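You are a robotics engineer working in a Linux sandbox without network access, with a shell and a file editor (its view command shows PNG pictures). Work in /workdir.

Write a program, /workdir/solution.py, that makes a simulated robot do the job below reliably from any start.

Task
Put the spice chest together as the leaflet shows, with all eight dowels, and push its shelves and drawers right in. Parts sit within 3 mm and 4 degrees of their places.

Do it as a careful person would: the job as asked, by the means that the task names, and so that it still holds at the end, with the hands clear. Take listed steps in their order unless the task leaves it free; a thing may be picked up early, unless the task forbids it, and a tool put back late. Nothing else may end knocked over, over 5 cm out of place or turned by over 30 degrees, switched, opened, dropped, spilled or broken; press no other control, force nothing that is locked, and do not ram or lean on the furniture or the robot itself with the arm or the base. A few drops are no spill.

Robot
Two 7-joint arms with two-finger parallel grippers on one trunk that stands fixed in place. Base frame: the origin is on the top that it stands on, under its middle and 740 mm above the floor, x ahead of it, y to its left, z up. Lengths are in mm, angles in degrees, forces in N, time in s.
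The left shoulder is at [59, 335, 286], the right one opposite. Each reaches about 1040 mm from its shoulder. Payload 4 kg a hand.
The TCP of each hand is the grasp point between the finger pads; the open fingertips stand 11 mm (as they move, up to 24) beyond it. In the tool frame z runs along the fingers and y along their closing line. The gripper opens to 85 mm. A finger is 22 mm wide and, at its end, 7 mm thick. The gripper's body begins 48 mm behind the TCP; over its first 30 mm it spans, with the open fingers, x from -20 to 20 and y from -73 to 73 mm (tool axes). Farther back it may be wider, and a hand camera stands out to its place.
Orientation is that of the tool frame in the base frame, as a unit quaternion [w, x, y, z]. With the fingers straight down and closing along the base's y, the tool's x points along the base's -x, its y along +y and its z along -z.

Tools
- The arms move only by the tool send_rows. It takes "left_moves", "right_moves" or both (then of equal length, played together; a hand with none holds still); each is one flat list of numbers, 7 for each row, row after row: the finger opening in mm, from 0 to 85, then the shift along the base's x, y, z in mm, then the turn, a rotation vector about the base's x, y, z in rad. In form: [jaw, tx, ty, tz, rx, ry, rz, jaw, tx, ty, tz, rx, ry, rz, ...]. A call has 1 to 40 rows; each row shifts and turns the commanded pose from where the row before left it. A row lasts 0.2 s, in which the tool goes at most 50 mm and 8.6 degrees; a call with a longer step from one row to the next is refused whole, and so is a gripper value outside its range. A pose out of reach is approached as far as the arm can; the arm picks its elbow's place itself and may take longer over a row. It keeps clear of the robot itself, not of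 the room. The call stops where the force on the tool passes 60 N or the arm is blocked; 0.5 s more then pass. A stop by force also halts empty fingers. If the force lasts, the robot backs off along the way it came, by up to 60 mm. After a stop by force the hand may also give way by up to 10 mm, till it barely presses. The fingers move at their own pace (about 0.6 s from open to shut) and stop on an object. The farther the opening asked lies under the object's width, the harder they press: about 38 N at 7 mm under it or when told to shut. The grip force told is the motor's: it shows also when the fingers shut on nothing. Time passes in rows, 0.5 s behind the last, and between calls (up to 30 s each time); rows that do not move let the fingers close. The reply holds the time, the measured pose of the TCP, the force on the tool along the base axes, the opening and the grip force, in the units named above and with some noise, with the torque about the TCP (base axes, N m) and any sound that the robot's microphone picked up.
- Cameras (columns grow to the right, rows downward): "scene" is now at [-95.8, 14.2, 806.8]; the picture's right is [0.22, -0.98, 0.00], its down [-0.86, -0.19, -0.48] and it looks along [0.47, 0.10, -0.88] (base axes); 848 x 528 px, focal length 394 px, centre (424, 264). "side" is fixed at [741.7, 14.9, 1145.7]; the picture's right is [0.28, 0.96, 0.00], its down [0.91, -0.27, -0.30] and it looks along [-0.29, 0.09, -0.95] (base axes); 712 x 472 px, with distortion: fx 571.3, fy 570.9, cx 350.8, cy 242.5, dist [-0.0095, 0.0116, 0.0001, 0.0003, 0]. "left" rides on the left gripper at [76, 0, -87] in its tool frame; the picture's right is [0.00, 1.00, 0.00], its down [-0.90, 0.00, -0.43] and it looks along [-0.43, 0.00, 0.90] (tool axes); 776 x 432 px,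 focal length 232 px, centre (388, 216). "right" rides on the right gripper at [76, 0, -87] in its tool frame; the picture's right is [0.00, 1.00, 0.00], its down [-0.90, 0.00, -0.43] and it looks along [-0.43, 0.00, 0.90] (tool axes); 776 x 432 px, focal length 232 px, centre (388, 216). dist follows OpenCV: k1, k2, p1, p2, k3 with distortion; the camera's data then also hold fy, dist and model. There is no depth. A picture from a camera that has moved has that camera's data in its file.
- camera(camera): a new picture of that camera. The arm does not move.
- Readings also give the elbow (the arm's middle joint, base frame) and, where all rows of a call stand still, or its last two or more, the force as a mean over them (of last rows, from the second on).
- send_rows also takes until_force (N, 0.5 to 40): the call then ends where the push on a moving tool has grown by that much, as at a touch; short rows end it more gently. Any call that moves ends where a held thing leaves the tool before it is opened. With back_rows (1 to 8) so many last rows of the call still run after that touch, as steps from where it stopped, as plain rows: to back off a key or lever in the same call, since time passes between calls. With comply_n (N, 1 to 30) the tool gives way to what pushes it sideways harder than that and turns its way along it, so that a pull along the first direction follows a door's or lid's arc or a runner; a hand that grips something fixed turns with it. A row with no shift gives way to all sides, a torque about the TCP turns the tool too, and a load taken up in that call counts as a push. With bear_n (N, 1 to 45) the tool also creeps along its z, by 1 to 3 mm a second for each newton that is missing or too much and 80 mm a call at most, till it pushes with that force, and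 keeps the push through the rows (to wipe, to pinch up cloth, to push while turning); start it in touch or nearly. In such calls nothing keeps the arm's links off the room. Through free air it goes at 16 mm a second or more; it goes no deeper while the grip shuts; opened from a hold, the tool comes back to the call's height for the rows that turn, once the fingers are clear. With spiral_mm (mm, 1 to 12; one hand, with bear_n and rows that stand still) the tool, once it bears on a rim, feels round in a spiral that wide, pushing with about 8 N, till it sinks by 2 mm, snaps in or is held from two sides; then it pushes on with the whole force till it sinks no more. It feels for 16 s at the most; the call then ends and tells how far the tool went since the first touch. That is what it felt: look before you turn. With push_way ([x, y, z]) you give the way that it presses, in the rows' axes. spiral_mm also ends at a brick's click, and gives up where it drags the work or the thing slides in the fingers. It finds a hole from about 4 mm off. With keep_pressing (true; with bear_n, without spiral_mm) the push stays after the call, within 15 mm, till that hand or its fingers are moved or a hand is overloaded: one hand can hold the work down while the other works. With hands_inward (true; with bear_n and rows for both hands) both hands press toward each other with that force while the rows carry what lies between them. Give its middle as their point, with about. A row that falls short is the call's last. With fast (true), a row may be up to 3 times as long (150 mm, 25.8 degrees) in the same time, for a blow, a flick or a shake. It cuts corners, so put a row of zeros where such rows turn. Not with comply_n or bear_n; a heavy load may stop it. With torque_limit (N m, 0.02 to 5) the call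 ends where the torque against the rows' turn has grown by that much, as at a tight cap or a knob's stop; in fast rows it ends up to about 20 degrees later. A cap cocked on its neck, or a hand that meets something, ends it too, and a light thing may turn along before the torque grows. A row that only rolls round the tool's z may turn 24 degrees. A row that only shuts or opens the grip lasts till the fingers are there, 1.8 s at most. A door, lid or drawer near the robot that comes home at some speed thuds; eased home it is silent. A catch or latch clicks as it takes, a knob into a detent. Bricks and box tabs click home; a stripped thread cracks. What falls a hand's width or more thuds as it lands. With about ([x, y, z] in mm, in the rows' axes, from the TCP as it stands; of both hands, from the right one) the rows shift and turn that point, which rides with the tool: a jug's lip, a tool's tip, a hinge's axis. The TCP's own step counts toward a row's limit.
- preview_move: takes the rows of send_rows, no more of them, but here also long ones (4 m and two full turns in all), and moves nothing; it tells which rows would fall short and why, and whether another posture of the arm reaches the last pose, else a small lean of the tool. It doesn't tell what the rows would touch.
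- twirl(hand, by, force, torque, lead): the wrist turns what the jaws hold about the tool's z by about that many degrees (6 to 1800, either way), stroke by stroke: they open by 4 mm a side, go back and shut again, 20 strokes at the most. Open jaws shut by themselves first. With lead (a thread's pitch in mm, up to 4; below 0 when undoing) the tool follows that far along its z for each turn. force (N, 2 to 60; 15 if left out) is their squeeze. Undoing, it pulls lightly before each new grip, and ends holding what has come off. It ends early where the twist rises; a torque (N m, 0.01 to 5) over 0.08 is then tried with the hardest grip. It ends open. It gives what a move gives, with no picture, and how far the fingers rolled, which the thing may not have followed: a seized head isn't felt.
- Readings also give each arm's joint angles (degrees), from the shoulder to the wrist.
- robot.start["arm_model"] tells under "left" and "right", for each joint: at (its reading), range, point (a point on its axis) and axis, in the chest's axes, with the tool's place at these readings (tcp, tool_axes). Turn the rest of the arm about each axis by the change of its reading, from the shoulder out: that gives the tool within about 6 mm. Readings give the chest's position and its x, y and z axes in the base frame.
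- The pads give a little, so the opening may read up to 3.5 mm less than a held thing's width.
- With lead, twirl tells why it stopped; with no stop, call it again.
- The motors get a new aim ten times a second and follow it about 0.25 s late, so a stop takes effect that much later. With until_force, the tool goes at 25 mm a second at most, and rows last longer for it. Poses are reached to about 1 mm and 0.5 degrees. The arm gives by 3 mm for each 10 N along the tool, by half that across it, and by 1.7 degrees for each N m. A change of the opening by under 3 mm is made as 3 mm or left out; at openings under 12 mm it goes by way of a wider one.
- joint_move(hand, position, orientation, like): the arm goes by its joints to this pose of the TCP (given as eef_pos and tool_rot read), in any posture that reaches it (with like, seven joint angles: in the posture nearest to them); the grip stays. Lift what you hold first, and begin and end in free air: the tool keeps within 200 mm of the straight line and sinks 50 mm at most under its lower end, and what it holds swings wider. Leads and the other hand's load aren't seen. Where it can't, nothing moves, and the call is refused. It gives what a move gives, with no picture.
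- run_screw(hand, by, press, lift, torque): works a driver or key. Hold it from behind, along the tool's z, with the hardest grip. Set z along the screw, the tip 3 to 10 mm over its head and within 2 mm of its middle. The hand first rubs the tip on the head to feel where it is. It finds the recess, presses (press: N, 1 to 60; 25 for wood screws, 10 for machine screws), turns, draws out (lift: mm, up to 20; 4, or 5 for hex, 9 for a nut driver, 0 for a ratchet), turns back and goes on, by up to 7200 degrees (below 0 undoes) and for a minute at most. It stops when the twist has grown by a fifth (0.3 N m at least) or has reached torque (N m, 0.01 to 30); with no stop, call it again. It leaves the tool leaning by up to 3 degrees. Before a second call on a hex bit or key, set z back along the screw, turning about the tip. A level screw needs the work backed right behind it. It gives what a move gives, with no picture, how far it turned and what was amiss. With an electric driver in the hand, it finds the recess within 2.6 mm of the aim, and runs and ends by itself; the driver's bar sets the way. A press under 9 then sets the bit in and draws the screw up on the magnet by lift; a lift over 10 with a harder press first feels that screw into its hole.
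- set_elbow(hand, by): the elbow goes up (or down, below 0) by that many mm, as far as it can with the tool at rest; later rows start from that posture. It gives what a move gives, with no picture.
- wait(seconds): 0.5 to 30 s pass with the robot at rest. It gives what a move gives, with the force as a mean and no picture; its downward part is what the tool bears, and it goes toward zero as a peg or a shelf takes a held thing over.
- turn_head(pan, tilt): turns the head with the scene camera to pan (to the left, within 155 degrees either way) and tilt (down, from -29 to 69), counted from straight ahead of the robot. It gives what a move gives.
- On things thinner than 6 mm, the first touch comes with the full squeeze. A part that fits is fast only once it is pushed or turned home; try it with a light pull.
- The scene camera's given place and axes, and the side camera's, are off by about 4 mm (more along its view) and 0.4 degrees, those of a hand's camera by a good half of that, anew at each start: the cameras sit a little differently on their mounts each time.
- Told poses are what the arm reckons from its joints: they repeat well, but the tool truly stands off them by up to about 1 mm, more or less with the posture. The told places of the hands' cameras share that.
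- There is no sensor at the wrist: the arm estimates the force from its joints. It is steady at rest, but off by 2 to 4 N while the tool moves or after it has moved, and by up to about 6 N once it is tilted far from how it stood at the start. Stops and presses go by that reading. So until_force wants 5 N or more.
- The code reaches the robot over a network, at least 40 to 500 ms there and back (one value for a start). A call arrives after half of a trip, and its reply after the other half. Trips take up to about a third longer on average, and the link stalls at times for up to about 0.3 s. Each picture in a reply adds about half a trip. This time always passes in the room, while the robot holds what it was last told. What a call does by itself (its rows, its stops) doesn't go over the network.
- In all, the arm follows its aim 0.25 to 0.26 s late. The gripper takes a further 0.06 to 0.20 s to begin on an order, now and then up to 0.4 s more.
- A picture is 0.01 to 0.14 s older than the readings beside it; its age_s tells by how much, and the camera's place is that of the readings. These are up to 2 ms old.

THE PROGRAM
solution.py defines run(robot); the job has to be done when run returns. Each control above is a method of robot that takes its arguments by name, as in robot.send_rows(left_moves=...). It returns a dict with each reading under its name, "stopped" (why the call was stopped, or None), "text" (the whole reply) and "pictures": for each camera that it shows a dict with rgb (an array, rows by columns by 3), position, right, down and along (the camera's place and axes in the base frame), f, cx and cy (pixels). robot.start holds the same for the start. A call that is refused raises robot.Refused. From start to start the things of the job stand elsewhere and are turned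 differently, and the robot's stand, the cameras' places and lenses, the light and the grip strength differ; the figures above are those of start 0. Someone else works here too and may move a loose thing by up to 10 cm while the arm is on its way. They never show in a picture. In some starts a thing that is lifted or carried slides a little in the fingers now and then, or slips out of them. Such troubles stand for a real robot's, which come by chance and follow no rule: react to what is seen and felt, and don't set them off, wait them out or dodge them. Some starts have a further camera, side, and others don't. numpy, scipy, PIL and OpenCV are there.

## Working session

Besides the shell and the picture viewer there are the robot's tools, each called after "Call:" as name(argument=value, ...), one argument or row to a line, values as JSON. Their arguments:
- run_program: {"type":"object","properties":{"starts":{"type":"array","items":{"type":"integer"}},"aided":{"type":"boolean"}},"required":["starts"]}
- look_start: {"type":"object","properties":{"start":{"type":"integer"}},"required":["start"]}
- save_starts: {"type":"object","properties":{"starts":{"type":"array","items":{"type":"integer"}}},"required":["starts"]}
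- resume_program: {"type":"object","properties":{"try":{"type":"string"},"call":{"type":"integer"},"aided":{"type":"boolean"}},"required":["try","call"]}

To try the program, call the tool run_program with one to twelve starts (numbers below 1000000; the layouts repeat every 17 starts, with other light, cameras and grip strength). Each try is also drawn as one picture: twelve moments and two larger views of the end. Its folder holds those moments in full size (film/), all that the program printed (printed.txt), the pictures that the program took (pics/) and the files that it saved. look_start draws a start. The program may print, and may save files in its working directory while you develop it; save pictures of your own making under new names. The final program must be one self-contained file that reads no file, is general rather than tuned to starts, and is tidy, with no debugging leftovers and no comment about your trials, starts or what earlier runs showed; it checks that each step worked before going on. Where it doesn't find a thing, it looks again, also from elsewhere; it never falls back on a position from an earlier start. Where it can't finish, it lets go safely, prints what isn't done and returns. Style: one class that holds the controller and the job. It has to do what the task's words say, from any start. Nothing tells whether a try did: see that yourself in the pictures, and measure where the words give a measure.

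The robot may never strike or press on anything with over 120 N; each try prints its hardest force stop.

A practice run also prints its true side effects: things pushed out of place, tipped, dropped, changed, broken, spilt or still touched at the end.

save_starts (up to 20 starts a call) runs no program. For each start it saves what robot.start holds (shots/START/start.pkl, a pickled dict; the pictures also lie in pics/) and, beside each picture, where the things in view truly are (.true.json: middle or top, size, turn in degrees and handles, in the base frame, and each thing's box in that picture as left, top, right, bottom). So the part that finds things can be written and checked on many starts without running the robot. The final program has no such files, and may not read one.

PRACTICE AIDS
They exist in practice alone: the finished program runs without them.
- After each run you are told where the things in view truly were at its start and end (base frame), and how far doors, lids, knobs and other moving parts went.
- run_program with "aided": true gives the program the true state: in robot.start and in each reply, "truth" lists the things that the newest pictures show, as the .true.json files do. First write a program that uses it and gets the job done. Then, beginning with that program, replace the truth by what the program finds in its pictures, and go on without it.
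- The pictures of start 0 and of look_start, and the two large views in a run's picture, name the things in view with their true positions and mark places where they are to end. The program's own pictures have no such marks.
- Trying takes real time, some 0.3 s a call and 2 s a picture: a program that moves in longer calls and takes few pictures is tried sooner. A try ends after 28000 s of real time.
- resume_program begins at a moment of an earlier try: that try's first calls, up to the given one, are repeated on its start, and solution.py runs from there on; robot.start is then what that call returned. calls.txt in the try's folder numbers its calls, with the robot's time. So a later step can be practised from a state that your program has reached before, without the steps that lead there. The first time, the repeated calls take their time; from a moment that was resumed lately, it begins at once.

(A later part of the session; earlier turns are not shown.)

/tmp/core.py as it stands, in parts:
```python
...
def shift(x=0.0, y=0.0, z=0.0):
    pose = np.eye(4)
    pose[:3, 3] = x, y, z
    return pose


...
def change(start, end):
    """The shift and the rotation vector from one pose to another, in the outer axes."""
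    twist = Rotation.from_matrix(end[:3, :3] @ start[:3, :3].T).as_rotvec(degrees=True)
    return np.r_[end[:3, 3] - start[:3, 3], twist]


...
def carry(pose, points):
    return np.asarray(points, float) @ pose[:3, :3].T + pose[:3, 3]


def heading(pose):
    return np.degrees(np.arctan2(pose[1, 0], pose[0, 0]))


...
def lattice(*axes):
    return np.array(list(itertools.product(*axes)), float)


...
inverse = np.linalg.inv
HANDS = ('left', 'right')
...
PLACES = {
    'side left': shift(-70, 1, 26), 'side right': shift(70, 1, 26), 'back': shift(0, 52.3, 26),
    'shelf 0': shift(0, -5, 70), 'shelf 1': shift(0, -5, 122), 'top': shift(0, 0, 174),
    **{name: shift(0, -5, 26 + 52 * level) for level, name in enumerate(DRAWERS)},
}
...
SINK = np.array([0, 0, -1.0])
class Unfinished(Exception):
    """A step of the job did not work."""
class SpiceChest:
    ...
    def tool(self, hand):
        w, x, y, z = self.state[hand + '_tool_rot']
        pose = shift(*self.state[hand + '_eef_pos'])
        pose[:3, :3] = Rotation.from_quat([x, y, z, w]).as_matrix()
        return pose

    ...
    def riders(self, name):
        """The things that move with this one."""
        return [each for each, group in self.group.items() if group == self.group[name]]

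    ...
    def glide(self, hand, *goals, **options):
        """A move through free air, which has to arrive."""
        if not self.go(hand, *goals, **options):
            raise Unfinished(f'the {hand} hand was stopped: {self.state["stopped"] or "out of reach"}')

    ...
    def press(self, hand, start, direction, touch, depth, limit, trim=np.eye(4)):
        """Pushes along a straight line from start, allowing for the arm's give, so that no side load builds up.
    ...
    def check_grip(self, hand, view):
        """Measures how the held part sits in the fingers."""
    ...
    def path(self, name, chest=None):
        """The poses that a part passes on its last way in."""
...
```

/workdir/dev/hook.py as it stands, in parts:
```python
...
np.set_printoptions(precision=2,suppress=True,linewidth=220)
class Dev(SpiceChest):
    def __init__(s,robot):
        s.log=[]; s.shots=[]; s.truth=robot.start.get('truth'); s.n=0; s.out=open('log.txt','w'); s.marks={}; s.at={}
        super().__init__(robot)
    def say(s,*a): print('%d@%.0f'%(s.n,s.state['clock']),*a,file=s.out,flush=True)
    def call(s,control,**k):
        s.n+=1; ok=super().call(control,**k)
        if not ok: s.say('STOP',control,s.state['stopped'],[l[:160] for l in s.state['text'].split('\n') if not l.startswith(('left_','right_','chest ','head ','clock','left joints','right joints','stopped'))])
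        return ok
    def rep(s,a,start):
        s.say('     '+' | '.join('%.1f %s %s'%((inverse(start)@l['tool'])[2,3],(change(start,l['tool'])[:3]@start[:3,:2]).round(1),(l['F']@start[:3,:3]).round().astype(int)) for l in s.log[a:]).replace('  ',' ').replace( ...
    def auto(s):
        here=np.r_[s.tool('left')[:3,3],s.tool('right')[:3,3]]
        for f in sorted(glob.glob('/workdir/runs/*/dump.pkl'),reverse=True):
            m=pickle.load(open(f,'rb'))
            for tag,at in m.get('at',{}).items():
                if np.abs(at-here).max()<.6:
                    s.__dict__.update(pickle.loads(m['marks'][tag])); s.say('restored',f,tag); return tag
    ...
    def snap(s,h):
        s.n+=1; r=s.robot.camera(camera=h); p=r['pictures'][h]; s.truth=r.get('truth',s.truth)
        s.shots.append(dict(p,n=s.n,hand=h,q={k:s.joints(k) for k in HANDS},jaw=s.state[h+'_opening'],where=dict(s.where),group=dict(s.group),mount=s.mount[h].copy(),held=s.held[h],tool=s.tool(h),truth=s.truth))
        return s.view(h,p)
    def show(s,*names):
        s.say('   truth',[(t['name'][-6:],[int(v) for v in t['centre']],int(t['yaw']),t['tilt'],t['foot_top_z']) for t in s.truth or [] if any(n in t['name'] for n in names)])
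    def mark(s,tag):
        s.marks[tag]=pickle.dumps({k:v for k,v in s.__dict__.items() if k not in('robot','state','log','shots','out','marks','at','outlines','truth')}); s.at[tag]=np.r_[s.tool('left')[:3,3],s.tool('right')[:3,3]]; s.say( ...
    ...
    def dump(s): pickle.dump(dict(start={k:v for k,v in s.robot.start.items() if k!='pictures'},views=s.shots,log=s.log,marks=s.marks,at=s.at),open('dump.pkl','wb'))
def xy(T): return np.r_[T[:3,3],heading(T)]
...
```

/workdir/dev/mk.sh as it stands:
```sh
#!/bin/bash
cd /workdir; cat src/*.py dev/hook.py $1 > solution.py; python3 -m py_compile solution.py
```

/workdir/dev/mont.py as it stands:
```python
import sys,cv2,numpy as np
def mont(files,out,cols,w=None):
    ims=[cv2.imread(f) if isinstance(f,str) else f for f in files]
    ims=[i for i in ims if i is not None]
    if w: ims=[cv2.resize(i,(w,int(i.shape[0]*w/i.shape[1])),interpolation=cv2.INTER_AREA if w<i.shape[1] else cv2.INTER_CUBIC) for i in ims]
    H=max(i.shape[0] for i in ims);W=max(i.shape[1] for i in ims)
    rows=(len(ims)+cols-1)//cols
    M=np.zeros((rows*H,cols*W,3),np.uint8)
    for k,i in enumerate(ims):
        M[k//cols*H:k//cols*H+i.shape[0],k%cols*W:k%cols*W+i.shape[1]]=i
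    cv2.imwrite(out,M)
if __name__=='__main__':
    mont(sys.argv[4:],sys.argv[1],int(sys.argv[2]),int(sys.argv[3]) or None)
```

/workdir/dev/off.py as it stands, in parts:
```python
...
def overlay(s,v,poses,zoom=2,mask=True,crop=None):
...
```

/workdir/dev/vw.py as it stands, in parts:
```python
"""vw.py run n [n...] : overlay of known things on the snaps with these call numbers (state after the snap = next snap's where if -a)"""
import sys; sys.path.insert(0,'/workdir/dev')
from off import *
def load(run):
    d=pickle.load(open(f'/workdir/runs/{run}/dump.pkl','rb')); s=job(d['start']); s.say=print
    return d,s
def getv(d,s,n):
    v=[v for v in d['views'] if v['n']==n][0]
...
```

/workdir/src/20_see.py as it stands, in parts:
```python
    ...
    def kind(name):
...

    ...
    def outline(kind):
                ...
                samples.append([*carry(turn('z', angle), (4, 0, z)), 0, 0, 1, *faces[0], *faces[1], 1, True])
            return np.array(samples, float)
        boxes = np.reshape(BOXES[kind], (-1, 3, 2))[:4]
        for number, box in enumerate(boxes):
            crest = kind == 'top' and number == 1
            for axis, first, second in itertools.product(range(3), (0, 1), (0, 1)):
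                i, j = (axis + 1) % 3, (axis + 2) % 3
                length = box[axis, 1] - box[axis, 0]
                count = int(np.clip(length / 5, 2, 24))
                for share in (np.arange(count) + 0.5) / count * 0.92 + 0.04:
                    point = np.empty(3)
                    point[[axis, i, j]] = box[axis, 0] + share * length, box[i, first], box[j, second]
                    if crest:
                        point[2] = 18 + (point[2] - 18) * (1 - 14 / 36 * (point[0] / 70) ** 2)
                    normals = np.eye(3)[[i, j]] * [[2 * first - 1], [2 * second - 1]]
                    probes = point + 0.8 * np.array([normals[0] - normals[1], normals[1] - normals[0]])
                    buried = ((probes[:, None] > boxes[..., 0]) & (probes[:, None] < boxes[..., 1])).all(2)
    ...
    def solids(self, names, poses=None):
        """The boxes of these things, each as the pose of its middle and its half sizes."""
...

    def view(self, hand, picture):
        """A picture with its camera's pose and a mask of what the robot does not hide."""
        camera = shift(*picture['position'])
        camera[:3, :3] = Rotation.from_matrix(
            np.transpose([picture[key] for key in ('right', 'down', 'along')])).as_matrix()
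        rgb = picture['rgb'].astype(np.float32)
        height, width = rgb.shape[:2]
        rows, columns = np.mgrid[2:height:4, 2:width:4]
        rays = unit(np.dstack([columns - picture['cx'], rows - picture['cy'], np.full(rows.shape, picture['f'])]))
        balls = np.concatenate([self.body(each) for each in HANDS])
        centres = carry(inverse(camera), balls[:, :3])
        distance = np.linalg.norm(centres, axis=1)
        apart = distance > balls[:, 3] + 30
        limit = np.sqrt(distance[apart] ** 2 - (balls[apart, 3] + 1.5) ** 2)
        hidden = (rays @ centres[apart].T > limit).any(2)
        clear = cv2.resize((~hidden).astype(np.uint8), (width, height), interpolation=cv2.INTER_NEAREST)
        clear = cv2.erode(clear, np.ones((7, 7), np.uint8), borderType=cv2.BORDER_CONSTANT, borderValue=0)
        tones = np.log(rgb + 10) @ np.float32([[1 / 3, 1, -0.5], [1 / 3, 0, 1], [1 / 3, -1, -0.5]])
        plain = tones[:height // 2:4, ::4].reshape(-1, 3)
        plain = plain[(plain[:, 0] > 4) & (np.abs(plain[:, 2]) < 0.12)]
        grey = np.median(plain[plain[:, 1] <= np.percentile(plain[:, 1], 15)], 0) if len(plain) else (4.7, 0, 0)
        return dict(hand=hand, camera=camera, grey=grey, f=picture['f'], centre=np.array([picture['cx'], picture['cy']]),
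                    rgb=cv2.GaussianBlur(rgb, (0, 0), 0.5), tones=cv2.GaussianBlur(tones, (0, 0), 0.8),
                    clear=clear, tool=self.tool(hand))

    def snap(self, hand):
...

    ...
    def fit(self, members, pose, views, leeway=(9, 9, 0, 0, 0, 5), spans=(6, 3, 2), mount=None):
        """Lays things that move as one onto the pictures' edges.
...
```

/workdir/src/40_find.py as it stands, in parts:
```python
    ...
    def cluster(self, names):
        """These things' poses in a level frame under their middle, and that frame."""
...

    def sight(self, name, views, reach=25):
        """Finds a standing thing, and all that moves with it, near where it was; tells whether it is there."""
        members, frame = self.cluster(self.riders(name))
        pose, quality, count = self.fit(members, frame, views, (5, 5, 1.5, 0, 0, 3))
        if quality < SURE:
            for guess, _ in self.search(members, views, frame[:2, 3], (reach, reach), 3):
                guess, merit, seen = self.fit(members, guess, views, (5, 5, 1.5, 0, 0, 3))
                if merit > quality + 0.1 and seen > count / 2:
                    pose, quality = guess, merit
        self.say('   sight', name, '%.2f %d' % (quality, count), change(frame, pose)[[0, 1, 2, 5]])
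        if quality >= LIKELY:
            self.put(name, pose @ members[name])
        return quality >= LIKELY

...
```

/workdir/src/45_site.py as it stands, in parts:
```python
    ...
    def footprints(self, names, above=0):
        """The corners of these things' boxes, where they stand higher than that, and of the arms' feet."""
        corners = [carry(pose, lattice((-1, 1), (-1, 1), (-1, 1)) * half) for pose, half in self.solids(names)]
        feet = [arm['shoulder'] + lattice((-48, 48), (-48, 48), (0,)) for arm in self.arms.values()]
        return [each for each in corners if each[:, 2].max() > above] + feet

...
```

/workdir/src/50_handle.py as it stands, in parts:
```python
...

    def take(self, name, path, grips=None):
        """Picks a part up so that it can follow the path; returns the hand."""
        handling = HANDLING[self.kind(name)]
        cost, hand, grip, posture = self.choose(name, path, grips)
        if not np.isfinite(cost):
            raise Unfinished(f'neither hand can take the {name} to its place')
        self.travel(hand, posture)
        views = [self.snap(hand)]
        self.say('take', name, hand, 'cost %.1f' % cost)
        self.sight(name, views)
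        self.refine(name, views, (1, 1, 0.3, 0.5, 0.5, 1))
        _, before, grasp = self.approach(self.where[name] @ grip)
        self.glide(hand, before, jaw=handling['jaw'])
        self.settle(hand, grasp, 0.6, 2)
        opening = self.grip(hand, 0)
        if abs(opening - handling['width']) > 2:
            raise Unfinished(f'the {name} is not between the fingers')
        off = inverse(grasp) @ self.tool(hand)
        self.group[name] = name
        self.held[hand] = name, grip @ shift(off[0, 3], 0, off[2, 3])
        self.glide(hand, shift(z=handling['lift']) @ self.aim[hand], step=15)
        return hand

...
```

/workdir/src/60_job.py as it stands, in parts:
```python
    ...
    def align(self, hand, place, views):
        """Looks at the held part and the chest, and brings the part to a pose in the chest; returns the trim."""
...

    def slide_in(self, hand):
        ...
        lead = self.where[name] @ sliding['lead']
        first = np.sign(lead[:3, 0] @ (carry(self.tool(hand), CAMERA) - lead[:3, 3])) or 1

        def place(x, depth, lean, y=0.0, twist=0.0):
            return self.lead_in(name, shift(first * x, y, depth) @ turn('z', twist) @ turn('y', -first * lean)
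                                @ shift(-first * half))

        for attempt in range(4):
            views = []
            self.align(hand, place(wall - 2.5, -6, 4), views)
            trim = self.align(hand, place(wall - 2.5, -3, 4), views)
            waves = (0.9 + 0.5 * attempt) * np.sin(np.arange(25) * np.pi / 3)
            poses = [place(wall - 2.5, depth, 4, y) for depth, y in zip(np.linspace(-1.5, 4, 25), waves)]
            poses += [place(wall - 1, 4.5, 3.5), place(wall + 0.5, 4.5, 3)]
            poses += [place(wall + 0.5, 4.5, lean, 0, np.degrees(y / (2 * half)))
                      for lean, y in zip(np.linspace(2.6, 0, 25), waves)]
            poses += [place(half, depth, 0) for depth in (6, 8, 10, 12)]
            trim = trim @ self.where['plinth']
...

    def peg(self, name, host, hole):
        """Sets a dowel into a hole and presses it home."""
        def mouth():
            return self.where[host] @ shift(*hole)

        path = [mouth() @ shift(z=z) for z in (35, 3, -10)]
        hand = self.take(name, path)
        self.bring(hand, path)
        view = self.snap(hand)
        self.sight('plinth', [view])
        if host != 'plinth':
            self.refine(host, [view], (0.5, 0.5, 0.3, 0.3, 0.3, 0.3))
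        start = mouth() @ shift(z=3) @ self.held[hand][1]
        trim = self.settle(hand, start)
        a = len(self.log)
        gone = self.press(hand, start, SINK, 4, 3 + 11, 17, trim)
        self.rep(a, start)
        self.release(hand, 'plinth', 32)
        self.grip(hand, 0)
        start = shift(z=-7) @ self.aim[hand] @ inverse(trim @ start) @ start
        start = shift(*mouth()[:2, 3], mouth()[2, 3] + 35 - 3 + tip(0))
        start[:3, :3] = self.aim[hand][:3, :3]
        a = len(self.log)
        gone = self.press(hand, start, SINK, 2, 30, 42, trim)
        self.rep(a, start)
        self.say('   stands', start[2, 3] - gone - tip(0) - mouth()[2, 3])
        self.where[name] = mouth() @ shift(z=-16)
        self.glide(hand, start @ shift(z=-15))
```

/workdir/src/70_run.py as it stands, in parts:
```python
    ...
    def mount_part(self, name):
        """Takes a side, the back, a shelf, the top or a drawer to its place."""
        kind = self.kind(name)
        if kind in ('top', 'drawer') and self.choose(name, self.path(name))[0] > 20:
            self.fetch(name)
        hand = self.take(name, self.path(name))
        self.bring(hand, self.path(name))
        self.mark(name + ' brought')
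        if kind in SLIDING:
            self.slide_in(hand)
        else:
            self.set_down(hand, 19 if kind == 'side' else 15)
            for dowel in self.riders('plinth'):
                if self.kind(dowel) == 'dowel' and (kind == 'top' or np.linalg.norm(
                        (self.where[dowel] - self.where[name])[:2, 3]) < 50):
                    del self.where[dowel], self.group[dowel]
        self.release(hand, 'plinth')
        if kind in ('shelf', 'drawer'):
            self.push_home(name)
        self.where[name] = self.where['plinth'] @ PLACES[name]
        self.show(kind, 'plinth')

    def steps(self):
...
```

```bash
cd /workdir; for s in 34 36 37 41; do echo == $s; awk '/MARK camera right/{print; exit} {print}' runs/017_start$s/log.txt | cut -c1-200; done; python3 dev/vw.py 017_start34 $(python3 -c "
import pickle
d=pickle.load(open('runs/017_start34/dump.pkl','rb'))
print(' '.join(str(v['n']) for v in d['views'][15:17]))"); python3 -c "
import pickle
d=pickle.load(open('/workdir/runs/017_start34/dump.pkl','rb'))
for v in d['views'][:24]: print(v['n'],v['hand'],v['position'],v['along'],v['f'],v['cx'],v['cy'],[k for k in v if k in('dist','fy','model')])"
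```

```text
== 34
21@40 MARK survey
34@92    sight plinth 0.34 733 [0.65 0.95 0.01 0.03]
34@92 cal 0.9939759036144579 [ 1.13  3.08  1.89 -0.15 -0.09  0.16] -0.2934000054337244
34@92 MARK camera left
47@123    sight plinth 0.52 763 [ 0.6  -0.86 -2.13  0.21]
47@123 cal 0.9920318725099602 [-0.86  0.71 -0.47  0.04 -0.18  0.05] -2.6231771278282277
47@123 MARK camera right
== 36
21@43 MARK survey
34@98    sight plinth 0.45 774 [ 1.35 -0.61 -1.32  0.12]
34@98 cal 1.0 [ 1.72  4.76  1.62 -0.08 -0.17 -0.08] -0.6332240188017773
34@98 MARK camera left
47@132    sight plinth 0.47 718 [ 0.11 -0.08  3.13 -0.4 ]
47@132 cal 0.9958071278825996 [-0.62  1.41  4.81  0.36 -0.04  0.2 ] -0.2071809683311947
47@132 MARK camera right
== 37
21@38 MARK survey
34@89    sight plinth 0.36 738 [ 1.39  0.77 -1.28  0.34]
34@89 cal 0.9939271255060729 [ 1.15  3.35  1.71  0.28 -0.15  0.06] -0.4099302631302383
34@89 MARK camera left
47@119    sight plinth 0.68 760 [-0.73  1.51  1.62 -0.1 ]
47@119 cal 0.996003996003996 [ 0.19 -0.13 -0.15  0.08  0.18 -0.  ] 1.2221796821021866
47@119 MARK camera right
== 41
21@38 MARK survey
27@73    sight plinth 0.98 216 [0.35 1.27 0.99 0.08]
27@73 cal 0.979381443298969 [-0.01 -0.02  0.04 -0.12  0.07 -0.02] 0.9931184196319868
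27@73 MARK camera left
41@104    sight plinth 0.48 755 [-1.12  0.14  1.03  0.08]
41@104 cal 0.9961795606494747 [-0.26 -1.31 -1.15 -0.08 -0.21 -0.16] 1.0180396282326716
41@104 MARK camera right
5 left [312.3  82.7 467. ] [-0.3023  0.3052 -0.9031] 231.6 388.0 216.0 []
7 left [ 433.1 -109.5  480. ] [-0.1695  0.2014 -0.9647] 231.6 388.0 216.0 []
9 left [606.  137.8 479.2] [-0.2501  0.0879 -0.9642] 231.6 388.0 216.0 []
11 left [632.8 436.4 479.3] [-0.2658 -0.0463 -0.963 ] 231.6 388.0 216.0 []
13 right [ 441.2 -438.9  466.8] [-0.414   0.1113 -0.9035] 231.6 388.0 216.0 []
15 right [ 630.7 -437.6  478. ] [-0.2667  0.043  -0.9628] 231.6 388.0 216.0 []
17 right [585.9 -91.7 478.5] [-0.2425 -0.1155 -0.9633] 231.6 388.0 216.0 []
19 right [351.  165.9 478.3] [-0.1354 -0.2355 -0.9624] 231.6 388.0 216.0 []
21 right [265.1 -45.7 466.5] [-0.2479 -0.3516 -0.9028] 231.6 388.0 216.0 []
24 left [432.1  21.6 315.3] [ 0.2662  0.3371 -0.903 ] 231.6 388.0 216.0 []
26 left [432.3  21.9 205.4] [ 0.2661  0.3375 -0.903 ] 231.6 388.0 216.0 []
28 left [403.5 -30.6 225.9] [-0.3322  0.2697 -0.9038] 231.6 388.0 216.0 []
30 left [492.2  79.2 225.4] [-0.3357  0.267  -0.9034] 231.6 388.0 216.0 []
32 left [446.3  39.9 205.6] [-0.2716 -0.3332 -0.9029] 231.6 388.0 216.0 []
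34 left [446.1  40.2 316.2] [-0.2715 -0.3335 -0.9028] 231.6 388.0 216.0 []
37 right [441.   26.1 314.5] [-0.3029  0.3058 -0.9025] 231.6 388.0 216.0 []
39 right [441.6  25.8 204.4] [-0.3033  0.3062 -0.9024] 231.6 388.0 216.0 []
41 right [492.8 -10.3 225.2] [-0.309  -0.3009 -0.9022] 231.6 388.0 216.0 []
43 right [394.3  89.7 224.2] [-0.3082 -0.3022 -0.902 ] 231.6 388.0 216.0 []
45 right [429.7  41.7 204.9] [ 0.3012 -0.309  -0.9021] 231.6 388.0 216.0 []
47 right [430.2  42.  314.6] [ 0.3013 -0.309  -0.9021] 231.6 388.0 216.0 []
50 left [ 248.4 -150.8  198.4] [ 0.2523  0.3464 -0.9035] 231.6 388.0 216.0 []
58 left [486.9 -67.7 183.8] [ 0.1247  0.4098 -0.9036] 231.6 388.0 216.0 []
84 left [ 260.5 -111.4  198.4] [ 0.3292  0.2695 -0.905 ] 231.6 388.0 216.0 []
```

```bash
cd /workdir && python3 - <<'EOF'
import sys; sys.path.insert(0,'dev')
from off import *
ims=[]
for n in (0,7,11,3):
    d=pickle.load(open(f'shots/{n}/start.pkl','rb')); p=d['pictures']['scene']; print(n,{k:v for k,v in p.items() if k!='rgb'},d['head pan, tilt'],p['rgb'].shape)
    ims.append(p['rgb'][:,:,::-1].copy())
cv2.imwrite('/tmp/m.png',np.vstack([np.hstack(ims[:2]),np.hstack(ims[2:])]))
EOF
```

```text
0 {'position': array([-95.8,  14.2, 806.8]), 'right': array([ 0.22, -0.98,  0.  ]), 'down': array([-0.86, -0.19, -0.48]), 'along': array([ 0.47,  0.1 , -0.88]), 'f': 393.8, 'cx': 424.0, 'cy': 264.0, 'age_s': 0.037} [12.5, 61.3] (528, 848, 3)
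7 {'position': array([-93.3, -24. , 812.2]), 'right': array([-0.34, -0.94,  0.  ]), 'down': array([-0.79,  0.28, -0.55]), 'along': array([ 0.52, -0.19, -0.84]), 'f': 405.4, 'cx': 424.0, 'cy': 264.0, 'age_s': 0.032} [-19.8, 56.8] (528, 848, 3)
11 {'position': array([-93. , -25.1, 812.9]), 'right': array([-0.35, -0.94,  0.  ]), 'down': array([-0.78,  0.29, -0.56]), 'along': array([ 0.52, -0.2 , -0.83]), 'f': 374.3, 'cx': 424.0, 'cy': 264.0, 'age_s': 0.089} [-20.6, 56.2] (528, 848, 3)
3 {'position': array([-94.5,   8.3, 807.1]), 'right': array([ 0.13, -0.99,  0.  ]), 'down': array([-0.87, -0.11, -0.48]), 'along': array([ 0.48,  0.06, -0.88]), 'f': 414.8, 'cx': 424.0, 'cy': 264.0, 'age_s': 0.025} [7.3, 61.0] (528, 848, 3)
```

View /tmp/m.png

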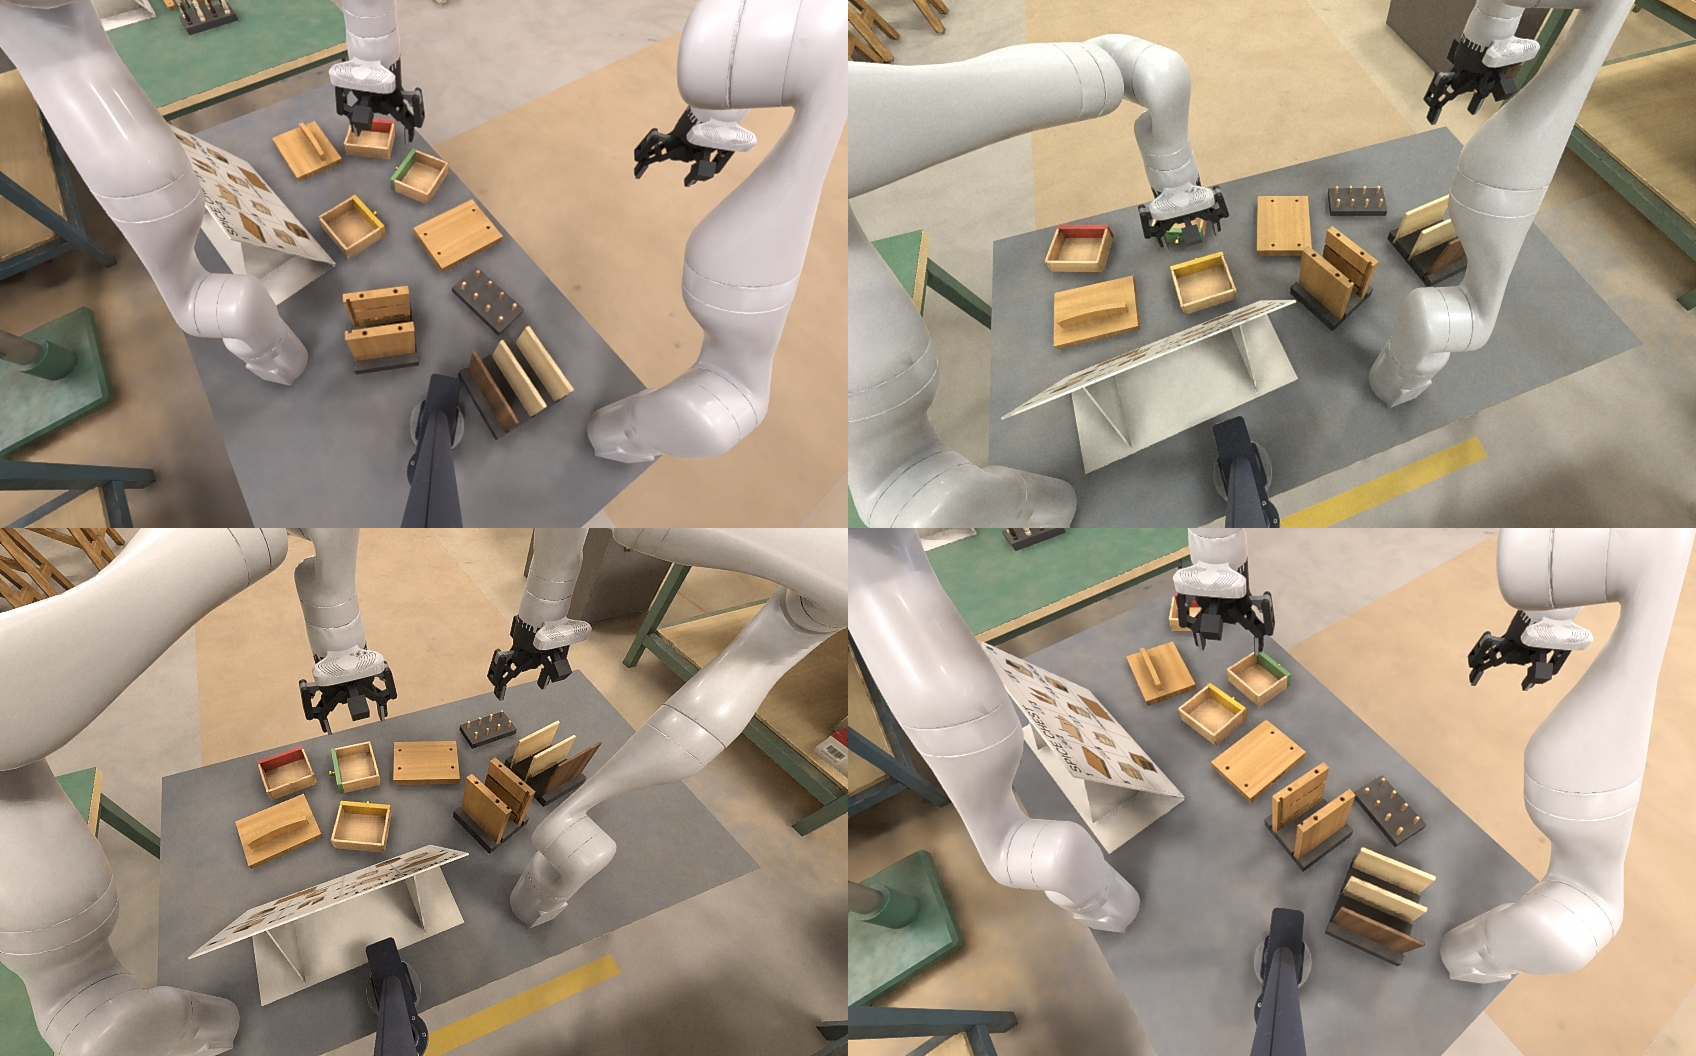

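```bash
cd /workdir && for r in 011_start21 017_start36 017_start37; do echo == $r; tail -6 runs/$r/calls.txt | cut -c1-260; python3 - <<EOF
import pickle,numpy as np
np.set_printoptions(precision=1,suppress=True)
d=pickle.load(open('runs/$r/dump.pkl','rb'))
for l in d['log'][-4:]: print(l['n'],l['t'],l['goal'][:3,3],l['tool'][:3,3],l['op'],l['F'],l['ok'])
EOF
done; grep -B4 -A1 'left the' runs/011_start21/log.txt | cut -c1-250 | head -12; ls runs/017_start37 runs/017_start37/film
```

```text
== 011_start21
81 154.8 s send_rows
82 156.0 s send_rows
83 157.0 s send_rows
84 158.4 s send_rows
85 159.6 s send_rows
86 161.9 s joint_move
82 156.0 [419.4 -97.9  45.2] [419.8 -98.5  45. ] 21.9 [ 0.2  0.6 -0.5] True
83 157.0 [419.2 -97.5  45.3] [419.7 -97.2  45.3] 21.9 [ 0.3  0.  -0.8] True
84 158.4 [419.2 -97.5  45.3] [419.6 -97.3  45.1] 8.1 [ 0.4  0.1 -0.7] True
85 159.6 [419.2 -97.5  90.3] [419.  -97.5  90. ] 8.1 [ 0.5 -1.3 -1.5] True
== 017_start36
219 398.7 s joint_move
220 399.0 s camera
221 400.4 s send_rows
222 401.7 s send_rows
223 403.1 s send_rows
224 404.8 s send_rows
221 400.4 [202.4  77.  185.3] [202.5  77.  184.8] 34.3 [ 2.7 -1.3 -0.2] True
222 401.7 [202.5  77.  147.3] [202.5  77.1 146.7] 34.3 [1.5 0.5 0.8] True
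223 403.1 [202.5  77.  147.3] [202.3  77.  147.1] 16.0 [1.3 0.3 1. ] True
224 404.8 [202.5  77.  182.3] [202.8  77.2 182.2] 0.0 [ 0.3 -0.5 -1.2] False
== 017_start37
148 226.3 s joint_move
149 226.3 s camera
150 227.4 s send_rows
151 228.3 s send_rows
152 229.5 s send_rows
153 230.7 s send_rows
150 227.4 [ 388.2 -172.    83.9] [ 388.4 -172.1   84.1] 21.8 [ 0.1  0.  -0.3] True
151 228.3 [ 388.2 -172.    45.9] [ 388.2 -171.9   45.5] 21.8 [-0.5 -1.   0.6] True
152 229.5 [ 388.2 -172.    45.9] [ 388.3 -171.9   45.7] 8.2 [-0.8 -0.7  0.6] True
153 230.7 [ 388.2 -172.    85.9] [ 388.4 -172.3   86.4] 0.0 [-0.8 -0.2 -1.7] False
75@147    top at 44.20569009118749
77@148    after press [(2, [10.0, 45.0])]
80@153 dowel 1 block [ 370.23 -129.29   -1.12 -125.34] 0.7216705277633781 208 dowel [-0.01  0.09] 0.8947368421052632 19
84@158 grip 8.1 [-0.39 -0.5  14.22  1.  ]
86@162 STOP joint_move stopped (right hand): the held thing left the tool; the commanded pose is now the measured one []
86@162 Traceback (most recent call last):
--
    self.swing(each, stop)
    ~~~~~~~~~~^^^^^^^^^^^^
  File "solution.py", line 706, in swing
    raise Unfinished(f'the {hand} arm was stopped: {self.state["stopped"]}')
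<run_path>.Unfinished: the right arm was stopped: stopped (right hand): the held thing left the tool; the commanded pose is now the measured one
runs/017_start37:
calls.txt
dump.pkl
film
film.png
log.txt
pics
printed.txt
solution.py

runs/017_start37/film:
00_0s.png
01_19s.png
02_65s.png
03_79s.png
04_96s.png
05_109s.png
06_132s.png
07_148s.png
08_165s.png
09_183s.png
10_216s.png
11_231s.png
```

```bash
cd /workdir && python3 - <<'EOF'
import re
def sub(f,a,b,c=1):
    t=open(f).read(); assert a in t,(f,a); open(f,'w').write(t.replace(a,b,c))
sub('src/20_see.py',"count = int(np.clip(length / 5, 2, 24))","count = int(np.clip(length / 5, 4, 24))")
sub('src/40_find.py','''        members, frame = self.cluster(self.riders(name))
        pose, quality, count = self.fit(members, frame, views, (5, 5, 1.5, 0, 0, 3))
''','''        members, frame = self.grounded(name)
        pose, quality, count = self.fit(members, frame, views, (5, 5, 1, 0, 0, 3))
''')
sub('src/40_find.py',"self.fit(members, guess, views, (5, 5, 1.5, 0, 0, 3))","self.fit(members, guess, views, (5, 5, 1, 0, 0, 3))")
sub('src/40_find.py','''    def sight(''','''    def grounded(self, name):
        """The same for a thing and all that moves with it, with the lowest of them put flat on the table."""
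        members, frame = self.cluster(self.riders(name))
        lowest = min(corners[:, 2].min() for corners in self.corners(members))
        return {each: shift(z=-lowest) @ place for each, place in members.items()}, frame

    def sight(''')
sub('src/40_find.py','''        members, frame = self.cluster(self.riders(name))
        pose, quality, _ = self.fit(members, frame, views, (9, 9, 1, 0, 0, 5), (9, 5, 3, 2, 2),
                                    mount=(1.5, 1.5, 2.5, 0.2, 0.2, 0.2))
''','''        members, frame = self.grounded(name)
        pose, quality, _ = self.fit(members, frame, views, (9, 9, 0, 0, 0, 5), (9, 5, 3, 2, 2),
                                    mount=(1.5, 1.5, 2.5, 0.2, 0.2, 0.2))
''')
sub('src/20_see.py','''    def view(self''','''    def corners(self, names):
        return [carry(pose, lattice((-1, 1), (-1, 1), (-1, 1)) * half) for pose, half in self.solids(names)]

    def view(self''')
sub('src/45_site.py','''        corners = [carry(pose, lattice((-1, 1), (-1, 1), (-1, 1)) * half) for pose, half in self.solids(names)]
''','')
sub('src/45_site.py','[each for each in corners if','[each for each in self.corners(names) if')
t=open('src/60_job.py').read()
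a=t.index("        views = []\n        if name == 'top':"); b=t.index("    def peg(")
t=t[:a]+'''        self.align(hand, shift(z=pins + 12) @ PLACES[name], [])
        for x, y in ((0, 0), (0, 1.5), (0, -1.5), (1.5, 0), (-1.5, 0)):
            hover = shift(x, y, pins + 4) @ PLACES[name]
            trim = self.align(hand, hover, [])
            start = self.where['plinth'] @ hover @ self.held[hand][1]
            a = len(self.log)
            gone = self.press(hand, start, SINK, 3, pins + 8, 19, trim)
            self.rep(a, start)
            view = self.snap(hand)
            self.check_grip(hand, view)
            self.sight('plinth', [view])
            self.say('   seat', change(shift(), inverse(self.where['plinth'] @ PLACES[name]) @ self.where[name]))
            if gone > 12:
                return
            self.glide(hand, start @ shift(z=-2))
        raise Unfinished(f'the {name} does not go onto its dowels')

'''+t[b:]
t=t.replace("        start = shift(z=-7) @ self.aim[hand] @ inverse(trim @ start) @ start\n","")
open('src/60_job.py','w').write(t)
EOF
cat > /tmp/t.py <<'EOF'
import sys; sys.path.insert(0,'/workdir/dev')
from vw import *
for run in ('017_start34','017_start36','017_start37','017_start41'):
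    d,s=load(run); s.say=lambda *a:None
    ns=[int(l.split('@')[0]) for l in open(f'/workdir/runs/{run}/log.txt') if 'MARK survey' in l or 'MARK camera' in l]
    for h,a,b in zip(HANDS,ns,ns[1:]):
        views=[getv(d,s,v['n'])[0] for v in d['views'] if a<v['n']<=b]
        s.sight('plinth',views); members,frame=s.grounded('plinth')
        pose,q,n=s.fit(members,frame,views,(9,9,0,0,0,5),(9,5,3,2,2),mount=(1.5,1.5,2.5,.2,.2,.2))
        print(run,h,len(views),'%.3f'%q,s.mount[h],xy(pose@members['plinth']),[t['centre'] for t in d['start']['truth'] if 'plinth' in t['name']])
EOF
python3 /tmp/t.py
```

```text
017_start34 left 6 0.994 [ 1.14  3.2   1.63 -0.15 -0.1   0.17] [435.57  33.91   0.   133.17] [[436.0, 34.0, 13.0]]
017_start34 right 6 0.992 [-0.86  1.84 -2.84  0.04 -0.18  0.05] [435.53  33.19   0.   133.17] [[436.0, 34.0, 13.0]]
017_start36 left 6 1.000 [ 1.73  5.02  1.05 -0.08 -0.17 -0.09] [ 425.89   66.82    0.   -128.99] [[426.0, 67.0, 13.0]]
017_start36 right 6 0.996 [-0.62  1.5   4.62  0.36 -0.04  0.2 ] [ 425.86   66.63    0.   -128.92] [[426.0, 67.0, 13.0]]
017_start37 left 6 0.994 [ 1.13  3.53  1.32  0.28 -0.15  0.06] [421.16 104.     0.   -38.17] [[421.0, 104.0, 13.0]]
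017_start37 right 6 0.998 [ 0.19 -0.64  0.97  0.09  0.17  0.  ] [421.26 105.47  -0.   -38.2 ] [[421.0, 104.0, 13.0]]
017_start41 left 2 0.979 [-0.01 -0.2   1.04 -0.11  0.07 -0.02] [ 496.58 -261.53    0.    -19.32] [[496.0, -261.0, 13.0]]
017_start41 right 6 0.996 [-0.26 -1.72 -0.22 -0.08 -0.2  -0.16] [ 495.36 -260.57   -0.    -19.17] [[496.0, -261.0, 13.0]]
```

```bash
cd /workdir && cat > /tmp/t.py <<'EOF'
import sys; sys.path.insert(0,'/workdir/dev')
from vw import *
ims=[]
for run,n in (('017_start34',58),('017_start34',91),('017_start36',56),('017_start37',123),('017_start41',82)):
    d,s=load(run); V,v=getv(d,s,n); name=v['held'][0]; V['clear'][:]=1
    im=overlay(s,V,{name:s.where[name]},6,False); im2=overlay(s,V,{},6,False)
    ims.append(np.vstack([im[190*6:330*6,362*6:414*6],im2[190*6:330*6,362*6:414*6]]))
cv2.imwrite('/tmp/m.png',np.hstack(ims))
EOF
python3 /tmp/t.py; grep -n "'tool'\]" src/*.py
```

```text
src/10_arm.py:62:        return poses @ arm['tool'], points, axes
```

View /tmp/m.png

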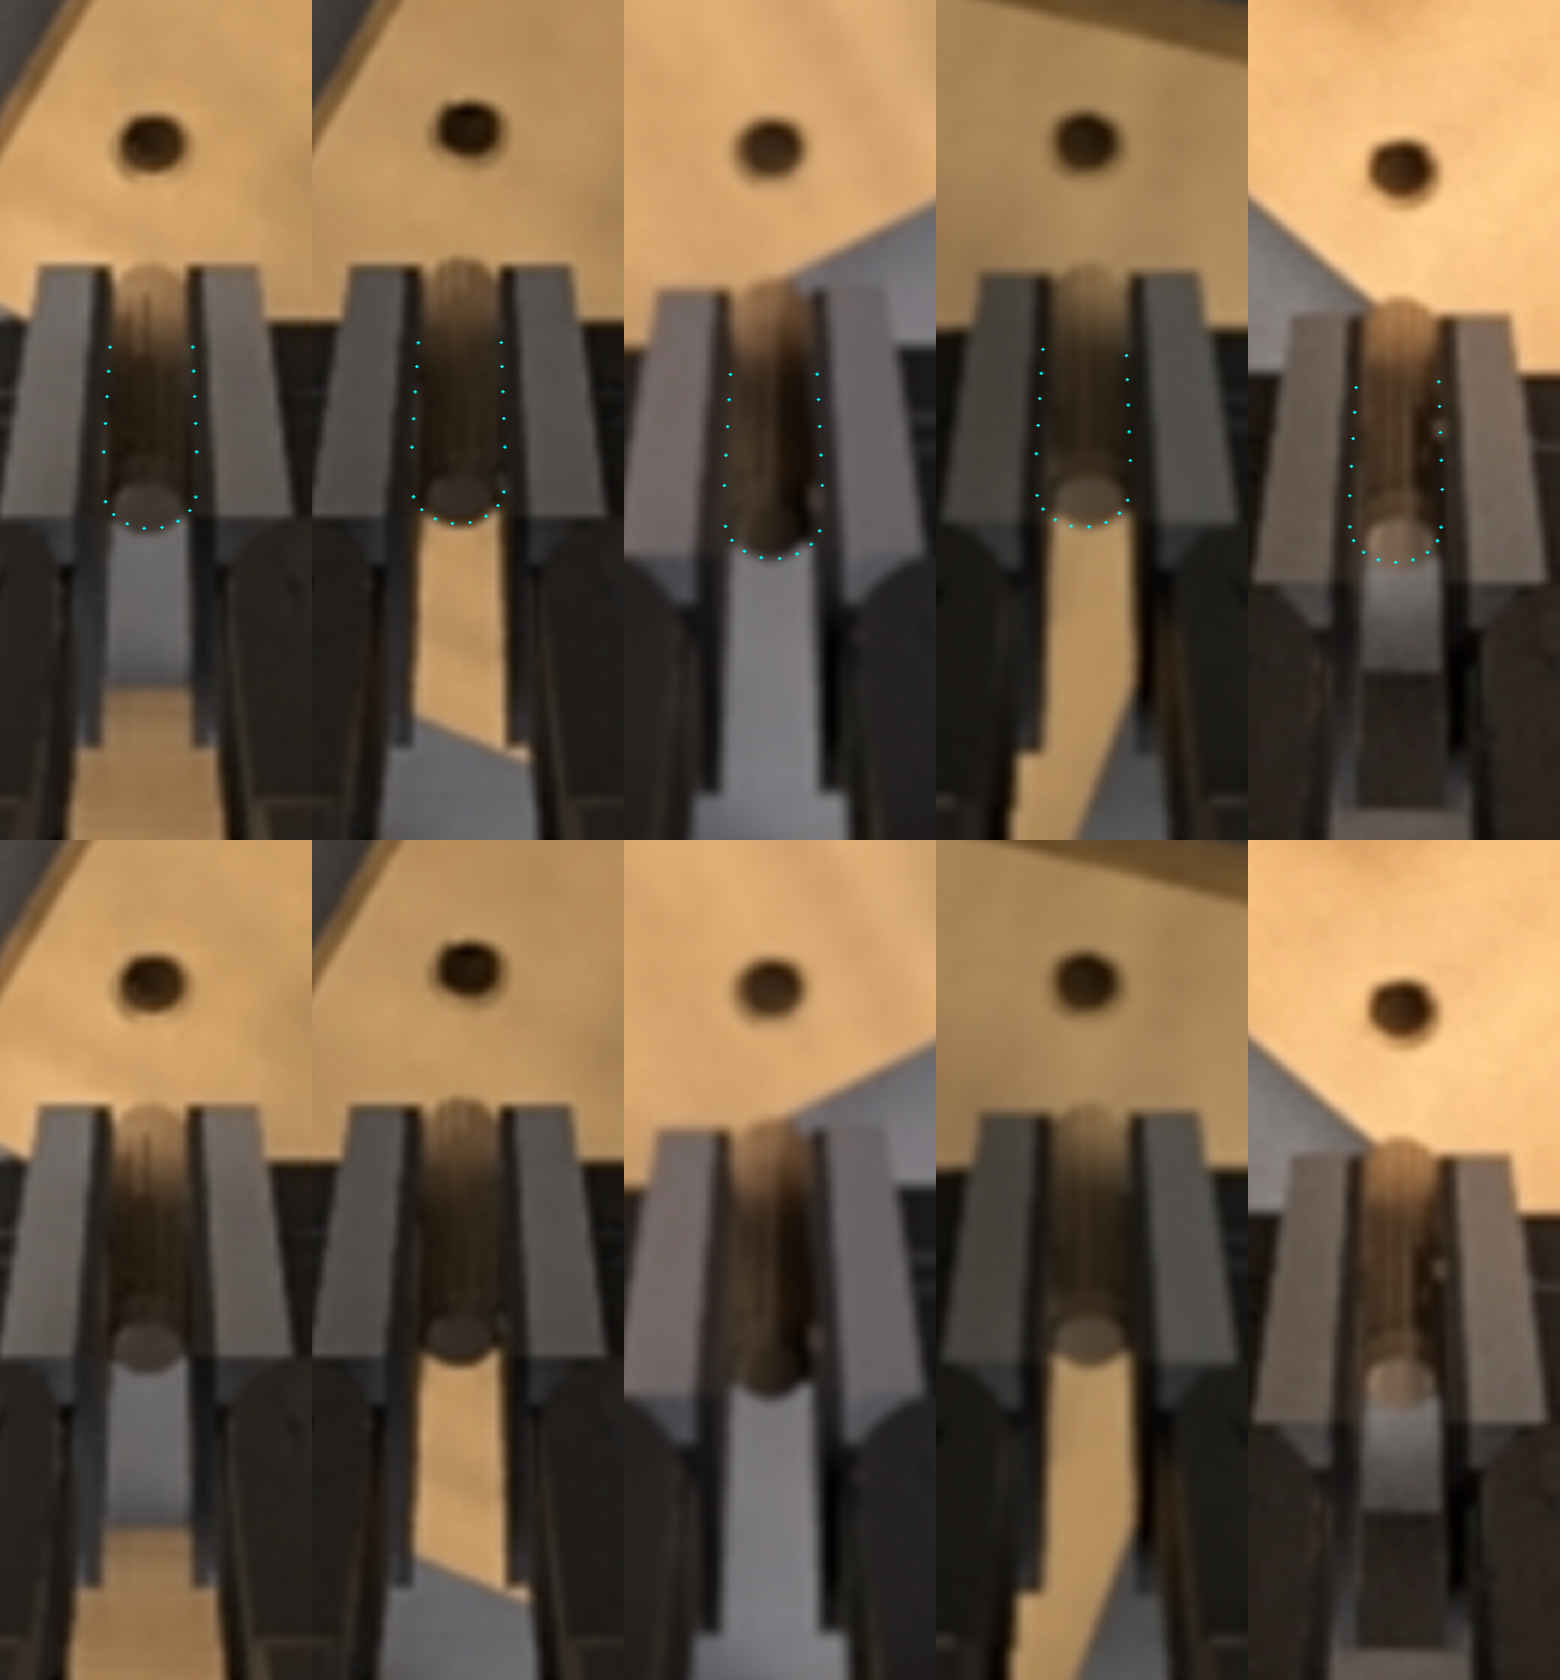

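```bash
cd /workdir && python3 - <<'EOF'
def sub(f,a,b,c=1):
    t=open(f).read(); assert a in t,(f,a); open(f,'w').write(t.replace(a,b,c))
sub('src/50_handle.py','''    def take(self, name, path, grips=None):
        """Picks a part up so that it can follow the path; returns the hand."""
''','''    def holder(self, name):
        return next((hand for hand, held in self.held.items() if held and held[0] == name), None)

    def take(self, name, path, grips=None):
        """Picks a part up so that it can follow the path; returns the hand."""
        if self.holder(name):
            return self.holder(name)
''')
sub('src/70_run.py',"if kind in ('top', 'drawer') and self.choose","if kind in ('top', 'drawer') and not self.holder(name) and self.choose")
sub('src/20_see.py',"clear=clear, tool=self.tool(hand))","clear=clear)")
sub('dev/hook.py',"        return s.view(h,p)\n","""        if h in HANDS and s.held[h] and s.truth and s.held[h][0]!=s.last:
            name=s.held[h][0]; k=s.kind(name); c=carry(s.where[name],MID[k]); T=[t for t in s.truth if k in t['name']]
            if T: t=min(T,key=lambda t:np.linalg.norm(t['centre']-c)); s.say('   HELD off',name,((t['centre']-c)@s.tool(h)[:3,:3]).round(1),'yaw',round((t['yaw']-heading(s.where[name])+45)%90-45),'tilt',t['tilt'])
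        if h in HANDS: s.last=s.held[h] and s.held[h][0]
        return s.view(h,p)
""")
sub('dev/hook.py',"class Dev(SpiceChest):\n","MID={'dowel':(0,0,17.5),'side':(0,0,74),'back':(0,0,73.5),'shelf':(0,0,4),'top':(0,0,27),'drawer':(0,-9,21.5),'plinth':(0,0,13)}\nclass Dev(SpiceChest):\n    last=None\n")
EOF
cat > /tmp/b.py <<'EOF'
def body(s):
    tag=s.auto() if s.state['clock']>1 else None
    if tag=='shelf 0': s.mount['right']=np.array([-0.86,1.84,-2.84,0.04,-0.18,0.05]); s.mount['left']=np.array([1.14,3.2,1.63,-0.15,-0.1,0.17])
    for name,step in s.steps():
        if tag and tag.startswith(name+' brought'): tag=None
        if tag:
            if name==tag: tag=None
            continue
        step(); s.mark(name)
EOF
dev/mk.sh /tmp/b.py
```

```text
(no output)
```

Call:
resume_program(
  try="017_start34",
  call=300,
  aided=true,
)

```text
start 34: the program ran to its end; ended at 791 s after 254 calls; force stops 0; side effects: chest top is still touched; picture: runs/019_start34/film.png
truly, at the start (base frame, mm): chest plinth middle [436.0, 34.0, 13.0], turned 133.0 degrees; chest side middle [113.0, 129.0, 82.0], turned 21.0 degrees; chest side middle [180.0, 154.0, 82.0], turned -159.0 degrees; chest back middle [65.0, -83.0, 82.0], turned 41.0 degrees; chest shelf middle [143.0, -174.0, 62.0], turned 41.0 degrees; chest shelf middle [105.0, -130.0, 62.0], turned 41.0 degrees; fluted dowel middle [268.0, -116.0, 26.0], turned 55.0 degrees; fluted dowel middle [289.0, -87.0, 26.0], turned 55.0 degrees; fluted dowel middle [309.0, -58.0, 26.0], turned 55.0 degrees; fluted dowel middle [330.0, -28.0, 26.0], turned 55.0 degrees; fluted dowel middle [232.0, -91.0, 26.0], turned 55.0 degrees; fluted dowel middle [253.0, -61.0, 26.0], turned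 55.0 degrees; fluted dowel middle [274.0, -32.0, 26.0], turned 55.0 degrees; fluted dowel middle [294.0, -3.0, 26.0], turned 55.0 degrees; chest top middle [625.0, 491.0, 27.0], turned -135.0 degrees; spice drawer middle [707.0, 328.0, 21.0], turned 95.0 degrees
truly, at the end (base frame, mm): chest plinth middle [403.0, 89.0, 13.0], turned 27.0 degrees; chest side middle [340.0, 59.0, 100.0], turned 27.0 degrees; chest side middle [465.0, 121.0, 100.0], turned -153.0 degrees; chest back middle [379.0, 136.0, 100.0], turned 26.0 degrees; chest shelf middle [405.0, 84.0, 74.0], turned -153.0 degrees; chest shelf middle [407.0, 80.0, 126.0], turned -153.0 degrees; fluted dowel middle [356.0, 26.0, 28.0], turned -33.0 degrees; fluted dowel middle [328.0, 82.0, 28.0], turned -18.0 degrees; fluted dowel middle [481.0, 89.0, 28.0], turned -51.0 degrees; fluted dowel middle [453.0, 145.0, 28.0], turned -31.0 degrees; fluted dowel middle [356.0, 27.0, 169.0], turned 57.0 degrees; fluted dowel middle [328.0, 82.0, 170.0], turned 87.0 degrees; fluted dowel middle [481.0, 89.0, 169.0], turned 114.0 degrees; fluted dowel middle [453.0, 144.0, 169.0], turned 57.0 degrees; chest top middle [378.0, 96.0, 218.0], turned -98.0 degrees; spice drawer middle [707.0, 328.0, 21.0], turned 95.0 degrees
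FAILED Unfinished('the left hand was stopped: out of reach')
```

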